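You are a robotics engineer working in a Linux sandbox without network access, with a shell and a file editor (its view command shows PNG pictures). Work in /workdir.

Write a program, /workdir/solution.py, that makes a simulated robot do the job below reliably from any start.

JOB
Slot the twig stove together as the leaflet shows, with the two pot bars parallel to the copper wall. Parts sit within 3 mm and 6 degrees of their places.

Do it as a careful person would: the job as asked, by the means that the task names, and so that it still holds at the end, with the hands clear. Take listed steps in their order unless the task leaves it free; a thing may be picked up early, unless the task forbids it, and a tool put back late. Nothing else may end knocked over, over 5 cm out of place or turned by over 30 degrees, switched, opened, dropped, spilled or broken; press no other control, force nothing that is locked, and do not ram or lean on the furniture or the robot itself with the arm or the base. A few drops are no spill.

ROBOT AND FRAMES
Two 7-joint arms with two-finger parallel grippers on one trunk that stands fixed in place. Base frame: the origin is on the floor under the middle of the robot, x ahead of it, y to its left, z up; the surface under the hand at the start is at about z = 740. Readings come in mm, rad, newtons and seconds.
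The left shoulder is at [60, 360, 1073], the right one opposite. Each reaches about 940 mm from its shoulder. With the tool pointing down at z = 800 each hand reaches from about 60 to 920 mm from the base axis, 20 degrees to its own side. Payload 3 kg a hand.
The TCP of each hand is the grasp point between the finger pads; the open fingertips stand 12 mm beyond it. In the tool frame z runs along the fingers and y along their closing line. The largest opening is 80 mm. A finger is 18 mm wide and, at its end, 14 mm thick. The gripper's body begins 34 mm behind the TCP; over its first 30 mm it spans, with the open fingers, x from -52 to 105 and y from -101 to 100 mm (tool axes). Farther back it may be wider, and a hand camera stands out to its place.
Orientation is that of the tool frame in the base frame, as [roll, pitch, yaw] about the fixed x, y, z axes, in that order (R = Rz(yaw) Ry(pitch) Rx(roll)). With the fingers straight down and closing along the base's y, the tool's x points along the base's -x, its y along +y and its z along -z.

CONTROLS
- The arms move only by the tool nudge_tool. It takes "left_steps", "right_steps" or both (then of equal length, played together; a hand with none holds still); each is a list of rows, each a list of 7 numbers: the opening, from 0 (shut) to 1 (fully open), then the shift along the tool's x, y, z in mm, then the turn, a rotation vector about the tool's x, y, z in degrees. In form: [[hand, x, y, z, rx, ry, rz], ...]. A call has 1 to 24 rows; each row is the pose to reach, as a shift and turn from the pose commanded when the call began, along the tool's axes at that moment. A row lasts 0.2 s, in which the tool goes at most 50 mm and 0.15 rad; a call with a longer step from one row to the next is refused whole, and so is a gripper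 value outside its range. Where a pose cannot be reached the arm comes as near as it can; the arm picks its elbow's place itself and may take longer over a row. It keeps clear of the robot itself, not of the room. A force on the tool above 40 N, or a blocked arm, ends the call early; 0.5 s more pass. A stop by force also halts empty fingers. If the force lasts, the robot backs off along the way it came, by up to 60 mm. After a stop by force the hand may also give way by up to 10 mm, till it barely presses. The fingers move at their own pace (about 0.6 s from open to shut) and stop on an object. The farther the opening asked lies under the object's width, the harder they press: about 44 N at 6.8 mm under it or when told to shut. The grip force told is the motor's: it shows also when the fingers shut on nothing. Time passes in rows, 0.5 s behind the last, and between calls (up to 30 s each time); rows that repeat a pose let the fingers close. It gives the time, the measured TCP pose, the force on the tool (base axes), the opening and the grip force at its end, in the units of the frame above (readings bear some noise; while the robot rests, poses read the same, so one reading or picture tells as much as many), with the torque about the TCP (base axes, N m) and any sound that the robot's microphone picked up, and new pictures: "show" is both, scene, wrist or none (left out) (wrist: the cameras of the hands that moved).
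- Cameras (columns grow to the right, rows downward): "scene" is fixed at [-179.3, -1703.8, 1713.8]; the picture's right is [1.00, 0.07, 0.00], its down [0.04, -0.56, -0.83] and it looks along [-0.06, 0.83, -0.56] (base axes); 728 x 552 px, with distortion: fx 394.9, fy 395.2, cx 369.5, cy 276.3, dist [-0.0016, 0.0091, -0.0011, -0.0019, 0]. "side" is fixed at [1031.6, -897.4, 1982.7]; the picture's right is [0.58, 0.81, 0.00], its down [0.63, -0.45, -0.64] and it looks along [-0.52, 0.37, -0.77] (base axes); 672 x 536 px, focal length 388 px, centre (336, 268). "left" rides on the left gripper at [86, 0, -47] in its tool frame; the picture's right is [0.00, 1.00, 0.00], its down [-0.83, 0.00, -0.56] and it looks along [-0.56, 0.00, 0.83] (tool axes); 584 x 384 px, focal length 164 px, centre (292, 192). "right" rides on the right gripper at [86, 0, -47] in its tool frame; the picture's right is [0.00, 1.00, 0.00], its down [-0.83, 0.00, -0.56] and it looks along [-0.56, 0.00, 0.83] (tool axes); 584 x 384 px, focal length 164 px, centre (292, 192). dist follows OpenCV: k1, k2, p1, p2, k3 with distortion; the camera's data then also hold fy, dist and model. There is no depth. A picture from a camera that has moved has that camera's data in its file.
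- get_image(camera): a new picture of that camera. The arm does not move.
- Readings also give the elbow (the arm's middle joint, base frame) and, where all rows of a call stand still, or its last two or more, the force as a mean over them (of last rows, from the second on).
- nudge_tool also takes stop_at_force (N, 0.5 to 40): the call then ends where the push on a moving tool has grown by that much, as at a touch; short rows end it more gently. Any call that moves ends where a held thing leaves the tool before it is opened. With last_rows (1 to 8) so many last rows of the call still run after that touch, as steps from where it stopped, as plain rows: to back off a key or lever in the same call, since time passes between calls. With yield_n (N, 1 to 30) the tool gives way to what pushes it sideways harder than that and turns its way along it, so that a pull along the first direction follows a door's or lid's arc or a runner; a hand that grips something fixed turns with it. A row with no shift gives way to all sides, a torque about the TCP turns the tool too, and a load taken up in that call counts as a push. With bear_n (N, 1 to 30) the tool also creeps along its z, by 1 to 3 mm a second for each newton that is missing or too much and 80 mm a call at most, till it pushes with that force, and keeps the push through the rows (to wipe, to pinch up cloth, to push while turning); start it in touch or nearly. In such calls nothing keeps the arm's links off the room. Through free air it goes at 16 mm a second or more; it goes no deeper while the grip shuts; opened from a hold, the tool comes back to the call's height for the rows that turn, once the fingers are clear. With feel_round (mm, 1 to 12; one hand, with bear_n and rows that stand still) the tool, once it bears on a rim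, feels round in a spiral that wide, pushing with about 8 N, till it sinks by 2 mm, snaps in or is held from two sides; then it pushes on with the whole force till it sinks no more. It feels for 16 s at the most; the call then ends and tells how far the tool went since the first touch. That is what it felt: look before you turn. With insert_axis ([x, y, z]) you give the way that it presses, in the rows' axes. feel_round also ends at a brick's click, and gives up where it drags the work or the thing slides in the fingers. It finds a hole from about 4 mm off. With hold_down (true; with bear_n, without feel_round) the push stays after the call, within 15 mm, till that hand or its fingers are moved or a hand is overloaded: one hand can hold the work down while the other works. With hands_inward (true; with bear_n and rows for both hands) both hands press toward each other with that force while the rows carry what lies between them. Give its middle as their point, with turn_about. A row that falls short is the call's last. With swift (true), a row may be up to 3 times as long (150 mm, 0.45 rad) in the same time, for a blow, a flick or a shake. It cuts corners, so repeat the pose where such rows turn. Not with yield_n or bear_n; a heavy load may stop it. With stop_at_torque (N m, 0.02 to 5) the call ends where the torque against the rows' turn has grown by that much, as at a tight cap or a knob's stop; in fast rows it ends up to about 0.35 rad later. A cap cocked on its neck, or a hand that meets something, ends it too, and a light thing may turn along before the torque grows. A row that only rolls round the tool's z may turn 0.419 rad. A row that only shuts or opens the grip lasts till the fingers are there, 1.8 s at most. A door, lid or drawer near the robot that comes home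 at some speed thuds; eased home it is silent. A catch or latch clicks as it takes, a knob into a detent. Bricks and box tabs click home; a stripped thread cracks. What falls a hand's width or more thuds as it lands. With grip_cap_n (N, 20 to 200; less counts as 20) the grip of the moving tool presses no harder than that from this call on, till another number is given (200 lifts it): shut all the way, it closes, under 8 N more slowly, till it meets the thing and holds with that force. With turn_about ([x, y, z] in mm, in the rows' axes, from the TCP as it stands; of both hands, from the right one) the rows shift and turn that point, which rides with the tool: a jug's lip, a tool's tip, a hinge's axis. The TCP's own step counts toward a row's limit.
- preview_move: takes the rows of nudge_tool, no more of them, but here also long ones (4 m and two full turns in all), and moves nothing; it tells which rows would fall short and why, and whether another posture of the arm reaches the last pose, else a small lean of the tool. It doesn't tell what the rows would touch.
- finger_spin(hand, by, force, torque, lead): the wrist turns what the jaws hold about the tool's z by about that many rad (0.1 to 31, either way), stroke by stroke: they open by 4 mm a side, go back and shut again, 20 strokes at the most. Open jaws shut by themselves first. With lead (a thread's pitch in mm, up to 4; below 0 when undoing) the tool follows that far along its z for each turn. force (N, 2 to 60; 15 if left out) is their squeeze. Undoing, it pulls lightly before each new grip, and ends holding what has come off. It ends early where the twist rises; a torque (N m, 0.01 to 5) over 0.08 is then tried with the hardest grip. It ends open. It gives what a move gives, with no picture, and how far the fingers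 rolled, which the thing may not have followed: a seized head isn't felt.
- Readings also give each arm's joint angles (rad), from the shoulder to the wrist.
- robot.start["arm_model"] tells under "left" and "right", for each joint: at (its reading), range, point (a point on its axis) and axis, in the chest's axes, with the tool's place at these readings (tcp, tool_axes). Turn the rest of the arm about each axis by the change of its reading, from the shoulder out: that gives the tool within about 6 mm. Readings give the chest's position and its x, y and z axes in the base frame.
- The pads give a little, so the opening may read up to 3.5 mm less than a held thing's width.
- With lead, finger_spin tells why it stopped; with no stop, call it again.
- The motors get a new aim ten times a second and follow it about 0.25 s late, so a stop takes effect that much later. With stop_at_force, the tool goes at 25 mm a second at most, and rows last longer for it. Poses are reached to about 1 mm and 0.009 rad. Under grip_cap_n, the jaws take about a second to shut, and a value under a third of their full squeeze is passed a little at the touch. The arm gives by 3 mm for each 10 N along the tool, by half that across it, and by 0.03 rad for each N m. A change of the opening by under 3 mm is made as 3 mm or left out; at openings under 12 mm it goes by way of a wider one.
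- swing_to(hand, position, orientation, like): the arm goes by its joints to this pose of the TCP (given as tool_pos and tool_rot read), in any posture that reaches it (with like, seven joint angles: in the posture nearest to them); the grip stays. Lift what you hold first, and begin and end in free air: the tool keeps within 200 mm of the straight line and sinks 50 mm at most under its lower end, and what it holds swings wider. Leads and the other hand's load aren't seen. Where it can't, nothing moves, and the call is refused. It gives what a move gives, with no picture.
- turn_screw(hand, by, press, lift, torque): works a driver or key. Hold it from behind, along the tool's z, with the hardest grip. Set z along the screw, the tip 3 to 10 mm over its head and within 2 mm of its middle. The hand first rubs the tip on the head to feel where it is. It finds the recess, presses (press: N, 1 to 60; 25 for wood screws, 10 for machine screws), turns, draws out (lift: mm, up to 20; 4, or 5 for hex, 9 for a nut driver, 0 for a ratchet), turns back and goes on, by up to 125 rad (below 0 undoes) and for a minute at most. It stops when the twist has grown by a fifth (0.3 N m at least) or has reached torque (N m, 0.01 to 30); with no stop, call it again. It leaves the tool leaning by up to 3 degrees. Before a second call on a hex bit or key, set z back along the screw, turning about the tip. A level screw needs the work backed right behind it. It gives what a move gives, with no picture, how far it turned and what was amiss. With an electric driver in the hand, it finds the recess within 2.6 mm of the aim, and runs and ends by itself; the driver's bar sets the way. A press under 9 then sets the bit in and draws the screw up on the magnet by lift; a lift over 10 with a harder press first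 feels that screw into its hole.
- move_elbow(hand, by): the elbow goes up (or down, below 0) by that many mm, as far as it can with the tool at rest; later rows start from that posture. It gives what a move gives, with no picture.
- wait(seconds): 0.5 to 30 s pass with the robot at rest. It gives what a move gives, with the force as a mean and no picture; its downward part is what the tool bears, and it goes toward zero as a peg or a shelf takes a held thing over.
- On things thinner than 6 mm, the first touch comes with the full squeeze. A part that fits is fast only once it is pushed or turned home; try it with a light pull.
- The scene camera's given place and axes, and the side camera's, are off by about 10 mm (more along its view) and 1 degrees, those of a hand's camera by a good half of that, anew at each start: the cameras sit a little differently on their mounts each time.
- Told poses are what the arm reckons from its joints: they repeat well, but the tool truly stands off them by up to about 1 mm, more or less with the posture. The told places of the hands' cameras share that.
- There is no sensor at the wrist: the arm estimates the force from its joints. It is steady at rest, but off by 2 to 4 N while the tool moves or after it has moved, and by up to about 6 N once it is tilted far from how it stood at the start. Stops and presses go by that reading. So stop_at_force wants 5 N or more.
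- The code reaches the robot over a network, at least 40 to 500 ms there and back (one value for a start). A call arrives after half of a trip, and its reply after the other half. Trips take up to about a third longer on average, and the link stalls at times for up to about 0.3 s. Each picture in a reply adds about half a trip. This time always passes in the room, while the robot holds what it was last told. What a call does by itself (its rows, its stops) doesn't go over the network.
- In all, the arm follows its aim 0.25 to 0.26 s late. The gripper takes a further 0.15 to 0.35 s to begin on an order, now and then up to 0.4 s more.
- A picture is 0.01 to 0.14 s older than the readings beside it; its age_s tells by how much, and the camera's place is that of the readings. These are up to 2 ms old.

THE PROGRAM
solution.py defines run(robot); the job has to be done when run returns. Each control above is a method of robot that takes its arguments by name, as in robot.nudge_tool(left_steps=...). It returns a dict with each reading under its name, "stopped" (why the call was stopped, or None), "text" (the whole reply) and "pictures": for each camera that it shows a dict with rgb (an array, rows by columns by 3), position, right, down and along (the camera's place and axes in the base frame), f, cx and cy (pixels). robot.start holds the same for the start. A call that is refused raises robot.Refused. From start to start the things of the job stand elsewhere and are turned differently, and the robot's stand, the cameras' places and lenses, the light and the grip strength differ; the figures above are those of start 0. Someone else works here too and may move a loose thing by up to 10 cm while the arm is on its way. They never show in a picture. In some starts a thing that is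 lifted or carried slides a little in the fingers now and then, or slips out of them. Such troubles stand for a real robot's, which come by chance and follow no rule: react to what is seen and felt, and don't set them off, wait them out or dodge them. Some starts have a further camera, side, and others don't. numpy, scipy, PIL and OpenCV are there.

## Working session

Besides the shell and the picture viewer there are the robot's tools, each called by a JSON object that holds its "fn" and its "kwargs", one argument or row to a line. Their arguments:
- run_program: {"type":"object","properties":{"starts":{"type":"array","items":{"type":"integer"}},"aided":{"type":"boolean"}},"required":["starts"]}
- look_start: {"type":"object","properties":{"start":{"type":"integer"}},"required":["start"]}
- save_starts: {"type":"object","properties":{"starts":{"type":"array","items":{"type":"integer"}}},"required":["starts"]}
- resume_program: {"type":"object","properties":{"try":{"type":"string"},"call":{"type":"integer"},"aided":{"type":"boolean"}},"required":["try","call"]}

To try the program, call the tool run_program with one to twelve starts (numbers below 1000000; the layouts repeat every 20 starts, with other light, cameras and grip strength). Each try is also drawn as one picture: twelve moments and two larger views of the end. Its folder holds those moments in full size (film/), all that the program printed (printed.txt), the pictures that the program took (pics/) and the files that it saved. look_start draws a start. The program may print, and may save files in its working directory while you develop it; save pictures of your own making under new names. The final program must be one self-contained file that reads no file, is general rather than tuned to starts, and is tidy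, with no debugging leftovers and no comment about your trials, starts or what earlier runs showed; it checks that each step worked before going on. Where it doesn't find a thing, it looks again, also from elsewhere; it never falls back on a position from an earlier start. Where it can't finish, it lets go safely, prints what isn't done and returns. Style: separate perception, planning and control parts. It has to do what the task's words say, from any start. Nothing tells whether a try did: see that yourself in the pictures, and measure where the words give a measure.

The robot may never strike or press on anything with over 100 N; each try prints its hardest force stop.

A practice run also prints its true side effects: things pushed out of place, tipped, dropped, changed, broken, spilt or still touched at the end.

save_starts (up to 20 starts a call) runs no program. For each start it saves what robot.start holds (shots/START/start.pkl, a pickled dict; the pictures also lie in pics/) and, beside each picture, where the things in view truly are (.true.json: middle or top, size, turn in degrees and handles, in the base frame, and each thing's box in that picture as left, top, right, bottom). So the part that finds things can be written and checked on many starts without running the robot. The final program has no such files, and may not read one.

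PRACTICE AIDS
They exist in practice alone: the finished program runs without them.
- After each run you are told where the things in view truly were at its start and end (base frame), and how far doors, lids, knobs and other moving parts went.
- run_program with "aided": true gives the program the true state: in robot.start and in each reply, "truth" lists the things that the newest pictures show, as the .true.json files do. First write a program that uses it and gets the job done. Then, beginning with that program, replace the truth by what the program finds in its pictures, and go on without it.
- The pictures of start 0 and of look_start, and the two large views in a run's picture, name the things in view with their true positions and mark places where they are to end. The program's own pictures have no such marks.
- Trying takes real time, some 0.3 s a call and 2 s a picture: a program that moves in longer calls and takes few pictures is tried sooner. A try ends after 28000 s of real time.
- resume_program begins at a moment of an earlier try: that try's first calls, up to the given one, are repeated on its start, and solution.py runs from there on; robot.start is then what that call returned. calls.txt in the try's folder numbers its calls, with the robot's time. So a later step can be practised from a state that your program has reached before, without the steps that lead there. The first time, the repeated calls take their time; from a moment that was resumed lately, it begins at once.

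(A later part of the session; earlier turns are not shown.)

```bash
cd /workdir; cat src/20_shapes.py
```

```text
# =============================================================================
# Model: the kit and the hands
# =============================================================================

PITCH = 54.0          # from the stove's middle to a post, along each side
PLATE_TOP = 12.0      # heights on the stove, from under the pan's feet
SOCKET_TOP = 32.0
POST_LENGTH = 102.0   # without its pin
WALL_HEIGHT = 81.0
BAR_HEIGHT = 23.4
COLLAR_TOP = 18.5     # heights on the frame
NOTCH_FLOOR = 6.5
BAR_REST = 3.5
NOTCH_OFFSET = 22.0
BOARD_HALF = (149.3, 379.5)
BOARD_THICKNESS = 9.0
HOLDER_HEIGHT = 14.0
TABLE_HEIGHT = 740.0
UPRIGHT, ON_ITS_SIDE, UPSIDE_DOWN = 0 * X, 90 * X, 180 * X


class Shape:
    """A kind of part: its solid, points along its edges, and the turns that leave it alike.

    Its origin is in the middle of its underside, as it stands in the stove.
    """

    def __init__(self, name, turns=1):
        self.name = name
        self.alike = [pose(vector=Z * 360 * k / turns) for k in range(turns)]
        self.rests = [UPRIGHT]    # the ways in which it can lie on a flat surface
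        self.pierced = False      # whether it is a plate with holes along its y
        self.solid = Boxes()
        self.points = np.zeros((0, 3))
        self.tangents = np.zeros((0, 3))

    def nearest_alike(self, place, other):
        """Of the poses that look like this one, the one that is turned most like the other."""
        return min((place @ turned for turned in self.alike), key=lambda alike: distance(alike, other)[1])

    def mismatch(self, place, other):
        """The farthest that any point of the shape is moved between two poses."""
        moves = apply(self.nearest_alike(place, other), self.points) - apply(other, self.points)
        return np.linalg.norm(moves, axis=1).max()

    @property
    def middle(self):
        return Z * self.solid.highest() / 2

    def lying(self, rests, tilts=(0,)):
        """Its poses on a surface: each way of resting, tilted to each side, unless it looks like another."""
        poses = []
        for rest, tilt, axis in itertools.product(rests, tilts, (X, Y, -X, -Y)):
            turned = pose(vector=tilt * axis) @ pose(vector=rest) @ pose(-self.middle)
            if all((turned @ alike)[2, :3] @ other[2, :3] < 0.999 for other in poses for alike in self.alike):
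                poses.append(shifted(turned, -Z * self.solid.at(turned).lowest()))
        return poses

    def headings(self, rest, step):
        """A way of lying, turned to every heading that looks different; no point moves by over a step."""
        repeats = sum(np.allclose((rest @ turned)[2, :3], rest[2, :3], atol=1e-6) for turned in self.alike)
        count = np.ceil(24 / repeats * max(1, self.mismatch(pose(vector=15 * Z) @ rest, rest) / step / 1.5))
        return [pose(vector=Z * 360 / repeats * k / count) @ rest for k in np.arange(count)]

    def include(self, other, place):
        self.solid += other.solid.at(place)
        self.add_edge(apply(place, other.points), other.tangents @ place[:3, :3].T)

    def block(self, *ranges):
        self.solid += Boxes.spanning(ranges)

    def tube(self, x, y, outer, inner, z0, z1):
        (ox, oy), (ix, iy) = np.broadcast_to(outer, 2), np.broadcast_to(inner, 2)
        for s in SIGNS:
            self.block(x + s * ix, x + s * ox, y - oy, y + oy, z0, z1)
            self.block(x - ox, x + ox, y + s * iy, y + s * oy, z0, z1)

    def round_tube(self, outer, inner, z0, z1, staves=16):
        half = outer * np.pi / staves
        for k in range(staves):
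            stave = Boxes.spanning((inner - 0.3, outer - 0.6, -half, half, z0, z1))
            self.solid += stave.at(pose(vector=Z * 360 * k / staves))

    def add_edge(self, points, tangents):
        self.points = np.r_[self.points, points]
        self.tangents = np.r_[self.tangents, np.broadcast_to(tangents, points.shape)]

    def line(self, a, b, spacing=4.0):
        way = np.subtract(b, a)
        count = max(1, round(np.linalg.norm(way) / spacing))
        self.add_edge(a + np.outer((np.arange(count) + 0.75) / (count + 0.5), way), unit(way))

    def rectangle(self, x, y, z, half, spacing=4.0):
        hx, hy = np.broadcast_to(half, 2)
        for s in SIGNS:
            self.line((x - hx, y + s * hy, z), (x + hx, y + s * hy, z), spacing)
            self.line((x + s * hx, y - hy, z), (x + s * hx, y + hy, z), spacing)

    def uprights(self, x, y, z0, z1, half):
        hx, hy = np.broadcast_to(half, 2)
        for i, j in CORNERS:
            self.line((x + i * hx, y + j * hy, z0), (x + i * hx, y + j * hy, z1))

    def profile(self, corners, half_thickness):
        """The edges of an upright plate, from the (x, z) corners of its right half."""
        corners = corners + [(-x, z) for x, z in reversed(corners)]
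        for (x0, z0), (x1, z1) in zip(corners, np.roll(corners, 1, axis=0)):
            self.line((x0, -half_thickness / 2, z0), (x0, half_thickness / 2, z0), 0.5)
            for y in (-half_thickness, half_thickness):
                self.line((x0, y, z0), (x1, y, z1))

    def circle(self, centre, radius, count, u=X, v=Y):
        angles = np.arange(count) * 2 * np.pi / count
        cos, sin = np.cos(angles)[:, None], np.sin(angles)[:, None]
        self.add_edge(centre + radius * (cos * u + sin * v), cos * v - sin * u)


def make_pan():
    shape = Shape("ash pan", 4)
    shape.block(-72, 72, -72, 72, PLATE_TOP - 2, PLATE_TOP)
    shape.block(-60, 60, -60, 60, 0, PLATE_TOP)
    for z in (PLATE_TOP - 1.8, PLATE_TOP - 0.6):
        shape.rectangle(0, 0, z, 72.1)
    for x, y in np.multiply(CORNERS, PITCH):
        shape.tube(x, y, 11.2, 9.7, PLATE_TOP - 1, SOCKET_TOP)
        shape.uprights(x, y, PLATE_TOP, SOCKET_TOP, 11.2)
        for z, half in ((SOCKET_TOP - 0.3, 11.2), (SOCKET_TOP, 9.7), (PLATE_TOP, 11.2)):
            shape.rectangle(x, y, z, half, 5)
    shape.round_tube(39, 37, PLATE_TOP - 1, 16)
    for radius, z in itertools.product((38.8, 37.2), (PLATE_TOP, 16)):
        shape.circle(Z * z, radius, 32)
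    return shape


def make_basket():
    shape = Shape("fire basket", 24)
    shape.rests += [ON_ITS_SIDE, UPSIDE_DOWN]
    shape.round_tube(35.8, 34.4, 0, 33.6)
    for yaw in (0, 30, 60):
        shape.solid += Boxes.spanning((-25, 25, -25, 25, 0, 2)).at(pose(vector=Z * yaw))
    for radius, z in ((35.8, 33.6), (34.4, 33.6), (35.8, 0.3)):
        shape.circle(Z * z, radius, 48)
    return shape


def make_post():
    shape = Shape("corner post", 4)
    shape.rests.append(ON_ITS_SIDE)
    shape.block(-8, 8, -8, 8, 1.5, POST_LENGTH)
    shape.block(-3.3, 3.3, -3.3, 3.3, POST_LENGTH, POST_LENGTH + 8)
    shape.uprights(0, 0, 2, POST_LENGTH, 8)
    shape.rectangle(0, 0, 1.5, 8, 2)
    shape.circle(Z * (POST_LENGTH + 10), 1.5, 8)
    for face, s in itertools.product(shape.alike, SIGNS):
        shape.line(*apply(face, [(8, s * 1.3, 6), (8, s * 1.3, 92)]), 10)
        shape.line(*apply(face, [(8, s * 2.85, POST_LENGTH), (8, s * 8, POST_LENGTH)]), 1.3)
        shape.line(*apply(face, [(8, s * 2.85, POST_LENGTH), (4, s * 2.85, POST_LENGTH)]))
    return shape


def make_wall(name):
    shape = Shape(name, 2)
    shape.alike += [turned @ pose(Z * WALL_HEIGHT, 180 * X) for turned in shape.alike]
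    shape.rests, shape.pierced = [ON_ITS_SIDE], True
    shape.block(-49.3, 49.3, -1, 1, 3, WALL_HEIGHT - 3)
    shape.block(-46.4, 46.4, -1, 1, 0, WALL_HEIGHT)
    shape.profile([(46.4, 0), (49.3, 3), (49.3, WALL_HEIGHT - 3), (46.4, WALL_HEIGHT)], 1)
    return shape


def make_vented_wall():
    shape = make_wall("vented wall")
    for x, y, z in itertools.product(range(-30, 31, 15), SIGNS, (14, WALL_HEIGHT - 14)):
        shape.circle(np.array([x, y, z]), 3.3, 6, X, Z)
    return shape


def make_copper_wall():
    shape = make_wall("copper wall")
    middle = WALL_HEIGHT / 2
    for y, s in CORNERS:
        shape.line((-18, y, middle + 21 * s), (18, y, middle + 21 * s))
        shape.line((27 * s, y, middle - 13), (27 * s, y, middle + 13))
    return shape


def make_frame():
    """The pot bars lie along its x, in the notches of the collar."""
    shape = Shape("top frame", 2)
    shape.tube(0, 0, 63.85, 40, 0.4, 2.4)
    shape.tube(0, 0, 42.5, 40, 0, NOTCH_FLOOR)
    for z, half, spacing in ((2.4, 63.85, 5), (0.4, 63.85, 5), (0.4, 40, 5), (3.1, 42.5, 8)):
        shape.rectangle(0, 0, z, half, spacing)
    near, far = NOTCH_OFFSET - 2.6, NOTCH_OFFSET + 2.6
    for s in SIGNS:
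        shape.block(-42.5, 42.5, s * 40, s * 42.5, 0, COLLAR_TOP)
        for y0, y1 in ((-42.5, -far), (-near, near), (far, 42.5)):
            shape.block(s * 40, s * 42.5, y0, y1, 0, COLLAR_TOP)
            for half in (40, 42.5):
                shape.line((s * half, y0 + 2, COLLAR_TOP), (s * half, y1 - 2, COLLAR_TOP), 5)
        for half in (40, 42.5):
            shape.line((-half, s * half, COLLAR_TOP), (half, s * half, COLLAR_TOP), 5)
    for i, j in CORNERS:
        shape.circle(np.array([i * PITCH, j * PITCH, 1.2]), 4.2, 10)
    return shape


def make_bar():
    """Its two feet straddle the collar."""
    shape = Shape("pot bar", 2)
    shape.rests.append(ON_ITS_SIDE)
    shape.block(-55, 55, -2, 2, 3, BAR_HEIGHT)
    for s in SIGNS:
        shape.block(s * 43.5, s * 58, -2, 2, 0, BAR_HEIGHT - 3)
    shape.profile([(43.5, 3), (43.5, 0), (58, 0), (58, BAR_HEIGHT - 3), (55, BAR_HEIGHT)], 2)
    return shape


PAN, BASKET, POST, FRAME = make_pan(), make_basket(), make_post(), make_frame()
VENTED_WALL, COPPER_WALL, BAR = make_vented_wall(), make_copper_wall(), make_bar()
WALLS = (VENTED_WALL, COPPER_WALL)

# The board's holders: the kinds of part that each takes, and that part's pose on the board.
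HOLDERS = ([((POST,), pose((-95, -135 - 60 * k, 0))) for k in range(4)]
           + [(WALLS, pose((-90 + 65 * k, 280, 0), -90 * Z)) for k in range(4)]
           + [((BAR,), pose((50, -285 - 55 * k, 0))) for k in range(2)])


def make_board():
    """Its origin is on its top; its x points away from the robot."""
    shape = Shape("board")
    shape.rectangle(0, 0, 0, BOARD_HALF, 12)
    for kinds, place in HOLDERS:
        x, y = place[:2, 3]
        half = {POST: (15, 15), BAR: (65.5, 8.3)}.get(kinds[0], (7.4, 57))
        height = 8 if BAR in kinds else HOLDER_HEIGHT
        slot = np.subtract(half, 4.9)
        shape.tube(x, y, half, slot, 0, height)
        for z, rim in ((0, half), (height, half), (height, slot)):
            shape.rectangle(x, y, z, rim, 8)
    return shape


BOARD = make_board()

# In the board's frame: the board and the table; the bench to their right, the wall to their left,
# and the room that the leaflet may take up behind the board.
LEAFLET_FOOT = pose((165, 0, -BOARD_THICKNESS), 25 * Y)
GROUND = Boxes.spanning((-150, 150, -380, 380, -40, 0), (-215, 400, -570, 570, -60, -BOARD_THICKNESS))
SURROUNDINGS = (GROUND + Boxes.spanning((-400, 600, -900, -560, -700, 150), (-1200, 600, 555, 900, -700, 900))
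                + Boxes.spanning((0, 200, -360, 360, 0, 310)).at(LEAFLET_FOOT))

# The hand in its tool frame: body, back, camera, the camera's stalk and wrist.
HAND_BODY = Boxes.spanning((-23, 23, -101, 101, -64, -35), (-32, 32, -104, 104, -108, -64),
                           (-52, -23, -17, 17, -82, -35))
HAND_CAMERA = Boxes.spanning((72, 108, -15, 15, -74, -34), (50, 72, -9, 9, -80, -58), (23, 50, -9, 9, -92, -68))
WRIST = Boxes.spanning((-46, 46, -46, 46, -265, -108))
CAMERA_MOUNT = compose((86, 0, -47), turn(-34.25 * Y) @ turn(90 * Z))
FULL_OPENING = 80.0
FINGERTIP, PAD_END = 12.3, 6.5    # from the TCP to the finger's end, and to the last spot where its pad bears well
SIDES = ("left", "right")
OTHER = {"left": "right", "right": "left"}
OUTWARD = {"left": 1, "right": -1}
SHOULDERS = {side: np.array([60.0, 360.0 * OUTWARD[side], 1073.0]) for side in SIDES}


def fingers(opening):
    y = opening / 2
    return Boxes.spanning(*[(-9, 9, s * y, s * (y + 14), -10, 11) for s in SIGNS],
                          *[(-11, 11, s * (y + 4), s * (y + 26), -36, -10) for s in SIGNS])


def finger_pads(opening):
    """The edges that the hand's own camera sees of the dark pads, and of the fingers behind them."""
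    shape = Shape("finger pads")
    for s in SIGNS:
        face, back, outside = s * (opening / 2 + np.array([0, 9.15, 14]))
        for y in (back, outside):
            shape.line((9, y, -2.5), (9, y, 8.5), 1.5)
        shape.line((7, back, -4.5), (-7, back, -4.5), 2)
        shape.line((9, face + s, 9.7), (9, back - s, 9.7), 1.2)
        shape.line((-9, face, -4.95), (-9, back - 2 * s, -4.95), 1.2)
    return shape


def hand_solid(opening):
    return HAND_BODY + HAND_CAMERA + WRIST + (Boxes() if opening is None else fingers(opening))


@dataclass(eq=False)
class Seat:
    """A part's place on the stove."""
    shape: Shape
    pose: np.ndarray    # in the pan's frame, whose x points away from the robot
    depth: float        # how far over its place the part first meets the stove
    guided: float       # and from how far over it the stove guides it home


def leaflet_steps():
    """The seats, step by step.  The copper wall faces the robot and the bars run along it."""
    across = -90 * Z
    top = PLATE_TOP + POST_LENGTH
    groove = top - SOCKET_TOP
    return [
        [Seat(BASKET, pose(Z * PLATE_TOP), 4, 2.2)],
        [Seat(POST, pose((-i * PITCH, j * PITCH, PLATE_TOP)), SOCKET_TOP - PLATE_TOP, 13) for i, j in CORNERS],
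        [Seat(VENTED_WALL, pose((PITCH, 0, SOCKET_TOP), across), groove, 6)]
        + [Seat(VENTED_WALL, pose((0, s * PITCH, SOCKET_TOP)), groove, 6) for s in SIGNS],
        [Seat(COPPER_WALL, pose((-PITCH, 0, SOCKET_TOP), across), groove, 6)],
        [Seat(FRAME, pose(Z * top, across), 10, 3)],
        [Seat(BAR, pose((-s * NOTCH_OFFSET, 0, top + BAR_REST), across), COLLAR_TOP - BAR_REST, 5) for s in SIGNS],
    ]
```

```bash
cd /workdir; cat src/[1-8]*.py | cmp - solution.py && echo "final build"; grep -n -i -E "open\(|pickle|truth|debug|_log" solution.py; cp solution.py tmp/solution_041.py; md5sum solution.py; ls runs | tail -3
```

```text
final build
b2c5599d520d8af4b58d11412903ba96  solution.py
040_start241
040_start261
040_start281
```

{"fn": "run_program", "kwargs": {
  "starts": [300,301,302,303,304,305,306,307,308,309,310,311],
  "aided": false
}}

```text
start 300: the program ran to its end; ended at 475 s after 268 calls; force stops 0; side effects: none; picture: runs/041_start300/film.png
truly, at the start (base frame, mm): black fire basket middle [612.0, 51.0, 766.0], turned -31.0 degrees; grooved corner post middle [634.0, -55.0, 805.0], turned -90.0 degrees; grooved corner post middle [634.0, -115.0, 805.0], turned -90.0 degrees; grooved corner post middle [634.0, -175.0, 805.0], turned -90.0 degrees; grooved corner post middle [634.0, -235.0, 805.0], turned -90.0 degrees; vented stove wall middle [640.0, 360.0, 790.0], turned -90.0 degrees; vented stove wall middle [705.0, 360.0, 790.0], turned -90.0 degrees; vented stove wall middle [770.0, 360.0, 790.0], turned -90.0 degrees; copper feed wall middle [834.0, 360.0, 790.0], turned -90.0 degrees; black top frame middle [779.0, -95.0, 758.0], turned -90.0 degrees; pot bar middle [779.0, -205.0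, 761.0], turned 0.0 degrees; pot bar middle [779.0, -260.0, 761.0], turned 0.0 degrees; square ash pan middle [754.0, 80.0, 765.0], turned -90.0 degrees; twig stove board middle [729.0, 80.0, 751.0], turned -90.0 degrees
truly, at the end (base frame, mm): black fire basket middle [753.0, 80.0, 778.0], turned -1.0 degrees; grooved corner post middle [808.0, 135.0, 817.0], turned 0.0 degrees; grooved corner post middle [700.0, 134.0, 817.0], turned -180.0 degrees; grooved corner post middle [700.0, 26.0, 817.0], turned -90.0 degrees; grooved corner post middle [808.0, 26.0, 817.0], turned 180.0 degrees; vented stove wall middle [808.0, 80.0, 822.0], turned -90.0 degrees; vented stove wall middle [754.0, 27.0, 822.0], turned 0.0 degrees; vented stove wall middle [754.0, 134.0, 822.0], turned 0.0 degrees; copper feed wall middle [700.0, 81.0, 822.0], turned -90.0 degrees; black top frame middle [753.0, 80.0, 872.0], turned -90.0 degrees; pot bar middle [776.0, 81.0, 878.0], turned 90.0 degrees; pot bar middle [732.0, 80.0, 878.0], turned 90.0 degrees
The stove is assembled.

start 301: the program ran to its end; ended at 509 s after 277 calls; force stops 0; side effects: none; picture: runs/041_start301/film.png
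truly, at the start (base frame, mm): black fire basket middle [834.0, 222.0, 766.0], turned -121.0 degrees; grooved corner post middle [684.0, -55.0, 805.0], turned -90.0 degrees; grooved corner post middle [684.0, -115.0, 805.0], turned -90.0 degrees; grooved corner post middle [684.0, -175.0, 805.0], turned -90.0 degrees; grooved corner post middle [684.0, -235.0, 805.0], turned -90.0 degrees; vented stove wall middle [690.0, 360.0, 790.0], turned -90.0 degrees; vented stove wall middle [755.0, 360.0, 790.0], turned -90.0 degrees; vented stove wall middle [820.0, 360.0, 790.0], turned -90.0 degrees; copper feed wall middle [884.0, 360.0, 790.0], turned -90.0 degrees; black top frame middle [849.0, -103.0, 758.0], turned -172.0 degrees; pot bar middle [829.0, -205.0, 761.0], turned 0.0 degrees; pot bar middle [829.0, -260.0, 761.0], turned 0.0 degrees; twig stove board middle [779.0, 80.0, 751.0], turned -90.0 degrees; square ash pan middle [804.0, 80.0, 765.0], turned -90.0 degrees
truly, at the end (base frame, mm): black fire basket middle [761.0, 77.0, 778.0], turned -136.0 degrees; grooved corner post middle [814.0, 131.0, 817.0], turned -90.0 degrees; grooved corner post middle [707.0, 23.0, 817.0], turned -90.0 degrees; grooved corner post middle [706.0, 131.0, 817.0], turned -180.0 degrees; grooved corner post middle [815.0, 23.0, 817.0], turned -180.0 degrees; vented stove wall middle [815.0, 78.0, 822.0], turned -89.0 degrees; vented stove wall middle [761.0, 23.0, 822.0], turned 0.0 degrees; vented stove wall middle [760.0, 131.0, 822.0], turned 0.0 degrees; copper feed wall middle [707.0, 77.0, 822.0], turned -89.0 degrees; black top frame middle [760.0, 77.0, 873.0], turned -90.0 degrees; pot bar middle [783.0, 78.0, 879.0], turned 90.0 degrees; pot bar middle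 [739.0, 77.0, 879.0], turned 90.0 degrees
The stove is assembled.

start 302: the program ran to its end; ended at 490 s after 266 calls; force stops 0; side effects: none; picture: runs/041_start302/film.png
truly, at the start (base frame, mm): black fire basket middle [755.0, 63.0, 766.0], turned -171.0 degrees; grooved corner post middle [634.0, -205.0, 805.0], turned -90.0 degrees; grooved corner post middle [634.0, -265.0, 805.0], turned -90.0 degrees; grooved corner post middle [634.0, -325.0, 805.0], turned -90.0 degrees; grooved corner post middle [634.0, -385.0, 805.0], turned -90.0 degrees; vented stove wall middle [640.0, 210.0, 790.0], turned -90.0 degrees; vented stove wall middle [705.0, 210.0, 790.0], turned -90.0 degrees; vented stove wall middle [770.0, 210.0, 790.0], turned -90.0 degrees; copper feed wall middle [834.0, 210.0, 790.0], turned -90.0 degrees; black top frame middle [779.0, -245.0, 758.0], turned -90.0 degrees; pot bar middle [779.0, -355.0, 761.0], turned 0.0 degrees; pot bar middle [779.0, -410.0, 761.0], turned 0.0 degrees; twig stove board middle [729.0, -70.0, 751.0], turned -90.0 degrees; square ash pan middle [754.0, -70.0, 765.0], turned -90.0 degrees
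truly, at the end (base frame, mm): black fire basket middle [754.0, -70.0, 778.0], turned 116.0 degrees; grooved corner post middle [700.0, -16.0, 817.0], turned -90.0 degrees; grooved corner post middle [700.0, -124.0, 817.0], turned -90.0 degrees; grooved corner post middle [808.0, -16.0, 817.0], turned -180.0 degrees; grooved corner post middle [808.0, -124.0, 817.0], turned -180.0 degrees; vented stove wall middle [808.0, -70.0, 822.0], turned -90.0 degrees; vented stove wall middle [754.0, -124.0, 822.0], turned 0.0 degrees; vented stove wall middle [754.0, -16.0, 822.0], turned 0.0 degrees; copper feed wall middle [700.0, -70.0, 822.0], turned -90.0 degrees; black top frame middle [754.0, -69.0, 873.0], turned -90.0 degrees; pot bar middle [775.0, -69.0, 879.0], turned 90.0 degrees; pot bar middle [732.0, -70.0, 879.0], turned 90.0 degrees
The stove is assembled.

start 303: the program ran to its end; ended at 468 s after 264 calls; force stops 0; side effects: none; picture: runs/041_start303/film.png
truly, at the start (base frame, mm): black fire basket middle [610.0, -10.0, 766.0], turned 54.0 degrees; grooved corner post middle [634.0, -105.0, 805.0], turned -90.0 degrees; grooved corner post middle [634.0, -165.0, 805.0], turned -90.0 degrees; grooved corner post middle [634.0, -225.0, 805.0], turned -90.0 degrees; grooved corner post middle [634.0, -285.0, 805.0], turned -90.0 degrees; vented stove wall middle [640.0, 310.0, 790.0], turned -90.0 degrees; vented stove wall middle [705.0, 310.0, 790.0], turned -90.0 degrees; vented stove wall middle [770.0, 310.0, 790.0], turned -90.0 degrees; copper feed wall middle [834.0, 310.0, 790.0], turned -90.0 degrees; black top frame middle [747.0, -156.0, 758.0], turned 70.0 degrees; pot bar middle [779.0, -255.0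, 761.0], turned 0.0 degrees; pot bar middle [779.0, -310.0, 761.0], turned 0.0 degrees; twig stove board middle [729.0, 30.0, 751.0], turned -90.0 degrees; square ash pan middle [754.0, 30.0, 765.0], turned -90.0 degrees
truly, at the end (base frame, mm): black fire basket middle [754.0, 30.0, 778.0], turned 151.0 degrees; grooved corner post middle [808.0, 84.0, 817.0], turned 0.0 degrees; grooved corner post middle [700.0, 84.0, 817.0], turned 180.0 degrees; grooved corner post middle [700.0, -24.0, 817.0], turned -90.0 degrees; grooved corner post middle [808.0, -24.0, 817.0], turned 180.0 degrees; vented stove wall middle [808.0, 29.0, 822.0], turned -90.0 degrees; vented stove wall middle [753.0, -24.0, 822.0], turned 0.0 degrees; vented stove wall middle [754.0, 84.0, 822.0], turned 0.0 degrees; copper feed wall middle [700.0, 31.0, 822.0], turned -90.0 degrees; black top frame middle [754.0, 30.0, 873.0], turned 90.0 degrees; pot bar middle [776.0, 31.0, 879.0], turned 90.0 degrees; pot bar middle [732.0, 31.0, 879.0], turned 90.0 degrees
The stove is assembled.

start 304: the program ran to its end; ended at 462 s after 263 calls; force stops 0; side effects: none; picture: runs/041_start304/film.png
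truly, at the start (base frame, mm): black fire basket middle [616.0, 83.0, 766.0], turned 121.0 degrees; grooved corner post middle [484.0, -205.0, 805.0], turned -90.0 degrees; grooved corner post middle [484.0, -265.0, 805.0], turned -90.0 degrees; grooved corner post middle [484.0, -325.0, 805.0], turned -90.0 degrees; grooved corner post middle [484.0, -385.0, 805.0], turned -90.0 degrees; vented stove wall middle [490.0, 210.0, 790.0], turned -90.0 degrees; vented stove wall middle [555.0, 210.0, 790.0], turned -90.0 degrees; vented stove wall middle [620.0, 210.0, 790.0], turned -90.0 degrees; copper feed wall middle [684.0, 210.0, 790.0], turned -90.0 degrees; black top frame middle [629.0, -245.0, 758.0], turned -90.0 degrees; pot bar middle [629.0, -355.0, 761.0], turned 0.0 degrees; pot bar middle [629.0, -410.0, 761.0], turned 0.0 degrees; square ash pan middle [604.0, -70.0, 765.0], turned -90.0 degrees; twig stove board middle [579.0, -70.0, 751.0], turned -90.0 degrees; twig stove leaflet middle [883.0, -56.0, 873.0], turned -78.0 degrees
truly, at the end (base frame, mm): black fire basket middle [603.0, -70.0, 778.0], turned -161.0 degrees; grooved corner post middle [658.0, -124.0, 817.0], turned -90.0 degrees; grooved corner post middle [658.0, -15.0, 817.0], turned -90.0 degrees; grooved corner post middle [550.0, -124.0, 817.0], turned -90.0 degrees; grooved corner post middle [550.0, -16.0, 817.0], turned -90.0 degrees; vented stove wall middle [604.0, -16.0, 822.0], turned 0.0 degrees; vented stove wall middle [604.0, -124.0, 822.0], turned 0.0 degrees; vented stove wall middle [658.0, -70.0, 822.0], turned -90.0 degrees; copper feed wall middle [550.0, -69.0, 822.0], turned -90.0 degrees; black top frame middle [605.0, -69.0, 872.0], turned -90.0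 degrees; pot bar middle [582.0, -70.0, 878.0], turned 90.0 degrees; pot bar middle [627.0, -69.0, 878.0], turned 90.0 degrees; teal pack towel middle [616.0, -812.0, 761.0], its own corners [[712.0, -731.0, 741.0], [686.0, -805.0, 741.0], [575.0, -914.0, 758.0], [632.0, -741.0, 747.0]], 22% lying open
The stove is assembled.

start 305: the program ran to its end; ended at 496 s after 271 calls; force stops 0; side effects: none; picture: runs/041_start305/film.png
truly, at the start (base frame, mm): black fire basket middle [468.0, 182.0, 764.0], turned 103.0 degrees; grooved corner post middle [534.0, -55.0, 805.0], turned -90.0 degrees; grooved corner post middle [534.0, -115.0, 805.0], turned -90.0 degrees; grooved corner post middle [534.0, -175.0, 805.0], turned -90.0 degrees; grooved corner post middle [534.0, -235.0, 805.0], turned -90.0 degrees; vented stove wall middle [540.0, 360.0, 790.0], turned -90.0 degrees; vented stove wall middle [605.0, 360.0, 790.0], turned -90.0 degrees; vented stove wall middle [670.0, 360.0, 790.0], turned -90.0 degrees; copper feed wall middle [734.0, 360.0, 790.0], turned -90.0 degrees; black top frame middle [684.0, -73.0, 758.0], turned -179.0 degrees; pot bar middle [679.0, -205.0, 761.0], turned 0.0 degrees; pot bar middle [679.0, -260.0, 761.0], turned 0.0 degrees; square ash pan middle [654.0, 80.0, 765.0], turned -90.0 degrees; twig stove board middle [629.0, 80.0, 751.0], turned -90.0 degrees; twig stove leaflet middle [921.0, 16.0, 873.0], turned -85.0 degrees
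truly, at the end (base frame, mm): black fire basket middle [654.0, 80.0, 778.0], turned 138.0 degrees; grooved corner post middle [708.0, 26.0, 817.0], turned -90.0 degrees; grooved corner post middle [600.0, 26.0, 817.0], turned -90.0 degrees; grooved corner post middle [600.0, 134.0, 817.0], turned -90.0 degrees; grooved corner post middle [708.0, 135.0, 817.0], turned -180.0 degrees; vented stove wall middle [653.0, 134.0, 822.0], turned 0.0 degrees; vented stove wall middle [654.0, 27.0, 822.0], turned 0.0 degrees; vented stove wall middle [708.0, 80.0, 822.0], turned -90.0 degrees; copper feed wall middle [600.0, 81.0, 822.0], turned -90.0 degrees; black top frame middle [654.0, 80.0, 873.0], turned -90.0 degrees; pot bar middle [675.0, 81.0, 879.0], turned 90.0 degrees; pot bar middle [632.0, 81.0, 878.0], turned 90.0 degrees
The stove is assembled.

start 306: the program ran to its end; ended at 511 s after 268 calls; force stops 0; side effects: none; picture: runs/041_start306/film.png
truly, at the start (base frame, mm): black fire basket middle [628.0, 181.0, 766.0], turned -102.0 degrees; grooved corner post middle [534.0, -105.0, 805.0], turned -90.0 degrees; grooved corner post middle [534.0, -165.0, 805.0], turned -90.0 degrees; grooved corner post middle [534.0, -225.0, 805.0], turned -90.0 degrees; grooved corner post middle [534.0, -285.0, 805.0], turned -90.0 degrees; vented stove wall middle [540.0, 310.0, 790.0], turned -90.0 degrees; vented stove wall middle [605.0, 310.0, 790.0], turned -90.0 degrees; vented stove wall middle [670.0, 310.0, 790.0], turned -90.0 degrees; copper feed wall middle [734.0, 310.0, 790.0], turned -90.0 degrees; black top frame middle [667.0, -139.0, 758.0], turned -80.0 degrees; pot bar middle [679.0, -255.0, 761.0],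 turned 0.0 degrees; pot bar middle [679.0, -310.0, 761.0], turned 0.0 degrees; twig stove leaflet middle [914.0, -74.0, 873.0], turned -87.0 degrees; square ash pan middle [654.0, 30.0, 765.0], turned -90.0 degrees; twig stove board middle [629.0, 30.0, 751.0], turned -90.0 degrees
truly, at the end (base frame, mm): black fire basket middle [653.0, 31.0, 778.0], turned -10.0 degrees; grooved corner post middle [708.0, -24.0, 817.0], turned -90.0 degrees; grooved corner post middle [600.0, -24.0, 817.0], turned -90.0 degrees; grooved corner post middle [600.0, 84.0, 817.0], turned -90.0 degrees; grooved corner post middle [708.0, 84.0, 817.0], turned 90.0 degrees; vented stove wall middle [653.0, 84.0, 822.0], turned 0.0 degrees; vented stove wall middle [654.0, -23.0, 822.0], turned 0.0 degrees; vented stove wall middle [708.0, 30.0, 822.0], turned -90.0 degrees; copper feed wall middle [600.0, 31.0, 822.0], turned -90.0 degrees; black top frame middle [653.0, 31.0, 873.0], turned -90.0 degrees; pot bar middle [676.0, 31.0, 879.0], turned 90.0 degrees; pot bar middle [632.0, 31.0, 879.0], turned 90.0 degrees
The stove is assembled.

start 307: the program ran to its end; ended at 467 s after 262 calls; force stops 0; side effects: none; picture: runs/041_start307/film.png
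truly, at the start (base frame, mm): black fire basket middle [524.0, -70.0, 765.0], turned -132.0 degrees; grooved corner post middle [584.0, -155.0, 805.0], turned -90.0 degrees; grooved corner post middle [584.0, -215.0, 805.0], turned -90.0 degrees; grooved corner post middle [584.0, -275.0, 805.0], turned -90.0 degrees; grooved corner post middle [584.0, -335.0, 805.0], turned -90.0 degrees; vented stove wall middle [590.0, 260.0, 790.0], turned -90.0 degrees; vented stove wall middle [655.0, 260.0, 790.0], turned -90.0 degrees; vented stove wall middle [720.0, 260.0, 790.0], turned -90.0 degrees; copper feed wall middle [784.0, 260.0, 790.0], turned -90.0 degrees; black top frame middle [729.0, -195.0, 758.0], turned -90.0 degrees; pot bar middle [729.0, -305.0, 761.0], turned 0.0 degrees; pot bar middle [729.0, -360.0, 761.0], turned 0.0 degrees; square ash pan middle [704.0, -20.0, 765.0], turned -90.0 degrees; twig stove board middle [679.0, -20.0, 751.0], turned -90.0 degrees
truly, at the end (base frame, mm): black fire basket middle [704.0, -20.0, 778.0], turned -177.0 degrees; grooved corner post middle [758.0, -74.0, 817.0], turned -90.0 degrees; grooved corner post middle [650.0, -74.0, 817.0], turned -90.0 degrees; grooved corner post middle [650.0, 34.0, 817.0], turned -90.0 degrees; grooved corner post middle [758.0, 34.0, 817.0], turned -180.0 degrees; vented stove wall middle [758.0, -20.0, 822.0], turned -90.0 degrees; vented stove wall middle [704.0, -74.0, 822.0], turned 0.0 degrees; vented stove wall middle [704.0, 34.0, 822.0], turned 0.0 degrees; copper feed wall middle [650.0, -19.0, 822.0], turned -90.0 degrees; black top frame middle [703.0, -20.0, 872.0], turned -90.0 degrees; pot bar middle [725.0, -19.0, 878.0], turned 90.0 degrees; pot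 bar middle [682.0, -20.0, 878.0], turned 90.0 degrees
The stove is assembled.

start 308: the program ran to its end; ended at 449 s after 265 calls; force stops 0; side effects: none; picture: runs/041_start308/film.png
truly, at the start (base frame, mm): black fire basket middle [486.0, 201.0, 766.0], turned -33.0 degrees; grooved corner post middle [534.0, -55.0, 805.0], turned -90.0 degrees; grooved corner post middle [534.0, -115.0, 805.0], turned -90.0 degrees; grooved corner post middle [534.0, -175.0, 805.0], turned -90.0 degrees; grooved corner post middle [534.0, -235.0, 805.0], turned -90.0 degrees; vented stove wall middle [540.0, 360.0, 790.0], turned -90.0 degrees; vented stove wall middle [605.0, 360.0, 790.0], turned -90.0 degrees; vented stove wall middle [670.0, 360.0, 790.0], turned -90.0 degrees; copper feed wall middle [734.0, 360.0, 790.0], turned -90.0 degrees; black top frame middle [655.0, -98.0, 758.0], turned 48.0 degrees; pot bar middle [679.0, -205.0, 761.0], turned 0.0 degrees; pot bar middle [679.0, -260.0, 761.0], turned 0.0 degrees; square ash pan middle [654.0, 80.0, 765.0], turned -90.0 degrees; twig stove board middle [629.0, 80.0, 751.0], turned -90.0 degrees; twig stove leaflet middle [925.0, 94.0, 873.0], turned -98.0 degrees
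truly, at the end (base frame, mm): black fire basket middle [655.0, 81.0, 778.0], turned -7.0 degrees; grooved corner post middle [708.0, 26.0, 817.0], turned -90.0 degrees; grooved corner post middle [600.0, 26.0, 817.0], turned -90.0 degrees; grooved corner post middle [600.0, 134.0, 817.0], turned -90.0 degrees; grooved corner post middle [708.0, 134.0, 817.0], turned 180.0 degrees; vented stove wall middle [654.0, 134.0, 822.0], turned 0.0 degrees; vented stove wall middle [654.0, 26.0, 822.0], turned 0.0 degrees; vented stove wall middle [708.0, 80.0, 822.0], turned -90.0 degrees; copper feed wall middle [600.0, 80.0, 822.0], turned -90.0 degrees; black top frame middle [654.0, 80.0, 872.0], turned 90.0 degrees; pot bar middle [676.0, 80.0, 878.0], turned 90.0 degrees; pot bar middle [632.0, 80.0, 878.0], turned 90.0 degrees
The stove is assembled.

start 309: the program ran to its end; ended at 506 s after 291 calls; force stops 0; side effects: none; picture: runs/041_start309/film.png
truly, at the start (base frame, mm): black fire basket middle [525.0, 6.0, 766.0], turned 84.0 degrees; grooved corner post middle [584.0, -205.0, 805.0], turned -90.0 degrees; grooved corner post middle [584.0, -265.0, 805.0], turned -90.0 degrees; grooved corner post middle [584.0, -325.0, 805.0], turned -90.0 degrees; grooved corner post middle [584.0, -385.0, 805.0], turned -90.0 degrees; vented stove wall middle [590.0, 210.0, 790.0], turned -90.0 degrees; vented stove wall middle [655.0, 210.0, 790.0], turned -90.0 degrees; vented stove wall middle [720.0, 210.0, 790.0], turned -90.0 degrees; copper feed wall middle [784.0, 210.0, 790.0], turned -90.0 degrees; black top frame middle [729.0, -245.0, 758.0], turned -90.0 degrees; pot bar middle [729.0, -355.0, 761.0], turned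 0.0 degrees; pot bar middle [729.0, -410.0, 761.0], turned 0.0 degrees; square ash pan middle [704.0, -70.0, 765.0], turned -90.0 degrees; twig stove board middle [679.0, -70.0, 751.0], turned -90.0 degrees
truly, at the end (base frame, mm): black fire basket middle [705.0, -69.0, 778.0], turned 174.0 degrees; grooved corner post middle [758.0, -124.0, 817.0], turned -90.0 degrees; grooved corner post middle [650.0, -124.0, 817.0], turned -90.0 degrees; grooved corner post middle [650.0, -16.0, 817.0], turned -90.0 degrees; grooved corner post middle [758.0, -16.0, 817.0], turned -180.0 degrees; vented stove wall middle [704.0, -15.0, 822.0], turned 0.0 degrees; vented stove wall middle [758.0, -70.0, 822.0], turned -90.0 degrees; vented stove wall middle [704.0, -124.0, 822.0], turned 0.0 degrees; copper feed wall middle [650.0, -69.0, 822.0], turned -90.0 degrees; black top frame middle [703.0, -70.0, 872.0], turned -90.0 degrees; pot bar middle [726.0, -70.0, 878.0], turned 90.0 degrees; pot bar middle [681.0, -71.0, 878.0], turned 90.0 degrees
Setback: stopped in row 2 (right hand): the held thing left the tool; the commanded pose is now the measured one
The stove is assembled.

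start 310: the program ran to its end; ended at 545 s after 262 calls; force stops 0; side effects: none; picture: runs/041_start310/film.png
truly, at the start (base frame, mm): black fire basket middle [676.0, 195.0, 766.0], turned -172.0 degrees; grooved corner post middle [584.0, -105.0, 805.0], turned -90.0 degrees; grooved corner post middle [584.0, -165.0, 805.0], turned -90.0 degrees; grooved corner post middle [584.0, -225.0, 805.0], turned -90.0 degrees; grooved corner post middle [584.0, -285.0, 805.0], turned -90.0 degrees; vented stove wall middle [590.0, 310.0, 790.0], turned -90.0 degrees; vented stove wall middle [655.0, 310.0, 790.0], turned -90.0 degrees; vented stove wall middle [720.0, 310.0, 790.0], turned -90.0 degrees; copper feed wall middle [784.0, 310.0, 790.0], turned -90.0 degrees; black top frame middle [729.0, -145.0, 758.0], turned -90.0 degrees; pot bar middle [729.0, -255.0, 761.0], turned 0.0 degrees; pot bar middle [729.0, -310.0, 761.0], turned 0.0 degrees; square ash pan middle [704.0, 30.0, 765.0], turned -90.0 degrees; twig stove board middle [679.0, 30.0, 751.0], turned -90.0 degrees
truly, at the end (base frame, mm): black fire basket middle [703.0, 30.0, 778.0], turned -67.0 degrees; grooved corner post middle [650.0, 84.0, 817.0], turned -90.0 degrees; grooved corner post middle [650.0, -24.0, 817.0], turned -90.0 degrees; grooved corner post middle [758.0, 84.0, 817.0], turned -180.0 degrees; grooved corner post middle [758.0, -24.0, 817.0], turned 180.0 degrees; vented stove wall middle [704.0, 84.0, 822.0], turned 0.0 degrees; vented stove wall middle [758.0, 30.0, 822.0], turned -90.0 degrees; vented stove wall middle [704.0, -24.0, 822.0], turned 0.0 degrees; copper feed wall middle [650.0, 31.0, 822.0], turned -90.0 degrees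; black top frame middle [703.0, 30.0, 873.0], turned -90.0 degrees; pot bar middle [726.0, 31.0, 879.0], turned 90.0 degrees; pot bar middle [681.0, 31.0, 879.0], turned 90.0 degrees
The stove is assembled.

start 311: the program ran to its end; ended at 513 s after 266 calls; force stops 0; side effects: none; picture: runs/041_start311/film.png
truly, at the start (base frame, mm): black fire basket middle [590.0, 164.0, 766.0], turned -71.0 degrees; grooved corner post middle [634.0, -105.0, 805.0], turned -90.0 degrees; grooved corner post middle [634.0, -165.0, 805.0], turned -90.0 degrees; grooved corner post middle [634.0, -225.0, 805.0], turned -90.0 degrees; grooved corner post middle [634.0, -285.0, 805.0], turned -90.0 degrees; vented stove wall middle [640.0, 310.0, 790.0], turned -90.0 degrees; vented stove wall middle [705.0, 310.0, 790.0], turned -90.0 degrees; vented stove wall middle [770.0, 310.0, 790.0], turned -90.0 degrees; copper feed wall middle [834.0, 310.0, 790.0], turned -90.0 degrees; black top frame middle [806.0, -146.0, 758.0], turned 99.0 degrees; pot bar middle [779.0, -255.0, 761.0], turned 0.0 degrees; pot bar middle [779.0, -310.0, 761.0], turned 0.0 degrees; twig stove board middle [729.0, 30.0, 751.0], turned -90.0 degrees; square ash pan middle [754.0, 30.0, 765.0], turned -90.0 degrees
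truly, at the end (base frame, mm): black fire basket middle [753.0, 30.0, 778.0], turned 78.0 degrees; grooved corner post middle [808.0, 84.0, 817.0], turned 0.0 degrees; grooved corner post middle [700.0, 85.0, 817.0], turned 180.0 degrees; grooved corner post middle [700.0, -24.0, 817.0], turned -90.0 degrees; grooved corner post middle [808.0, -24.0, 817.0], turned 180.0 degrees; vented stove wall middle [808.0, 31.0, 822.0], turned -90.0 degrees; vented stove wall middle [754.0, -24.0, 822.0], turned 0.0 degrees; vented stove wall middle [754.0, 84.0, 822.0], turned 0.0 degrees; copper feed wall middle [700.0, 31.0, 822.0], turned -90.0 degrees; black top frame middle [754.0, 31.0, 873.0], turned 90.0 degrees; pot bar middle [776.0, 32.0, 879.0], turned 90.0 degrees; pot bar middle [732.0, 32.0, 879.0], turned 90.0 degrees
The stove is assembled.
```

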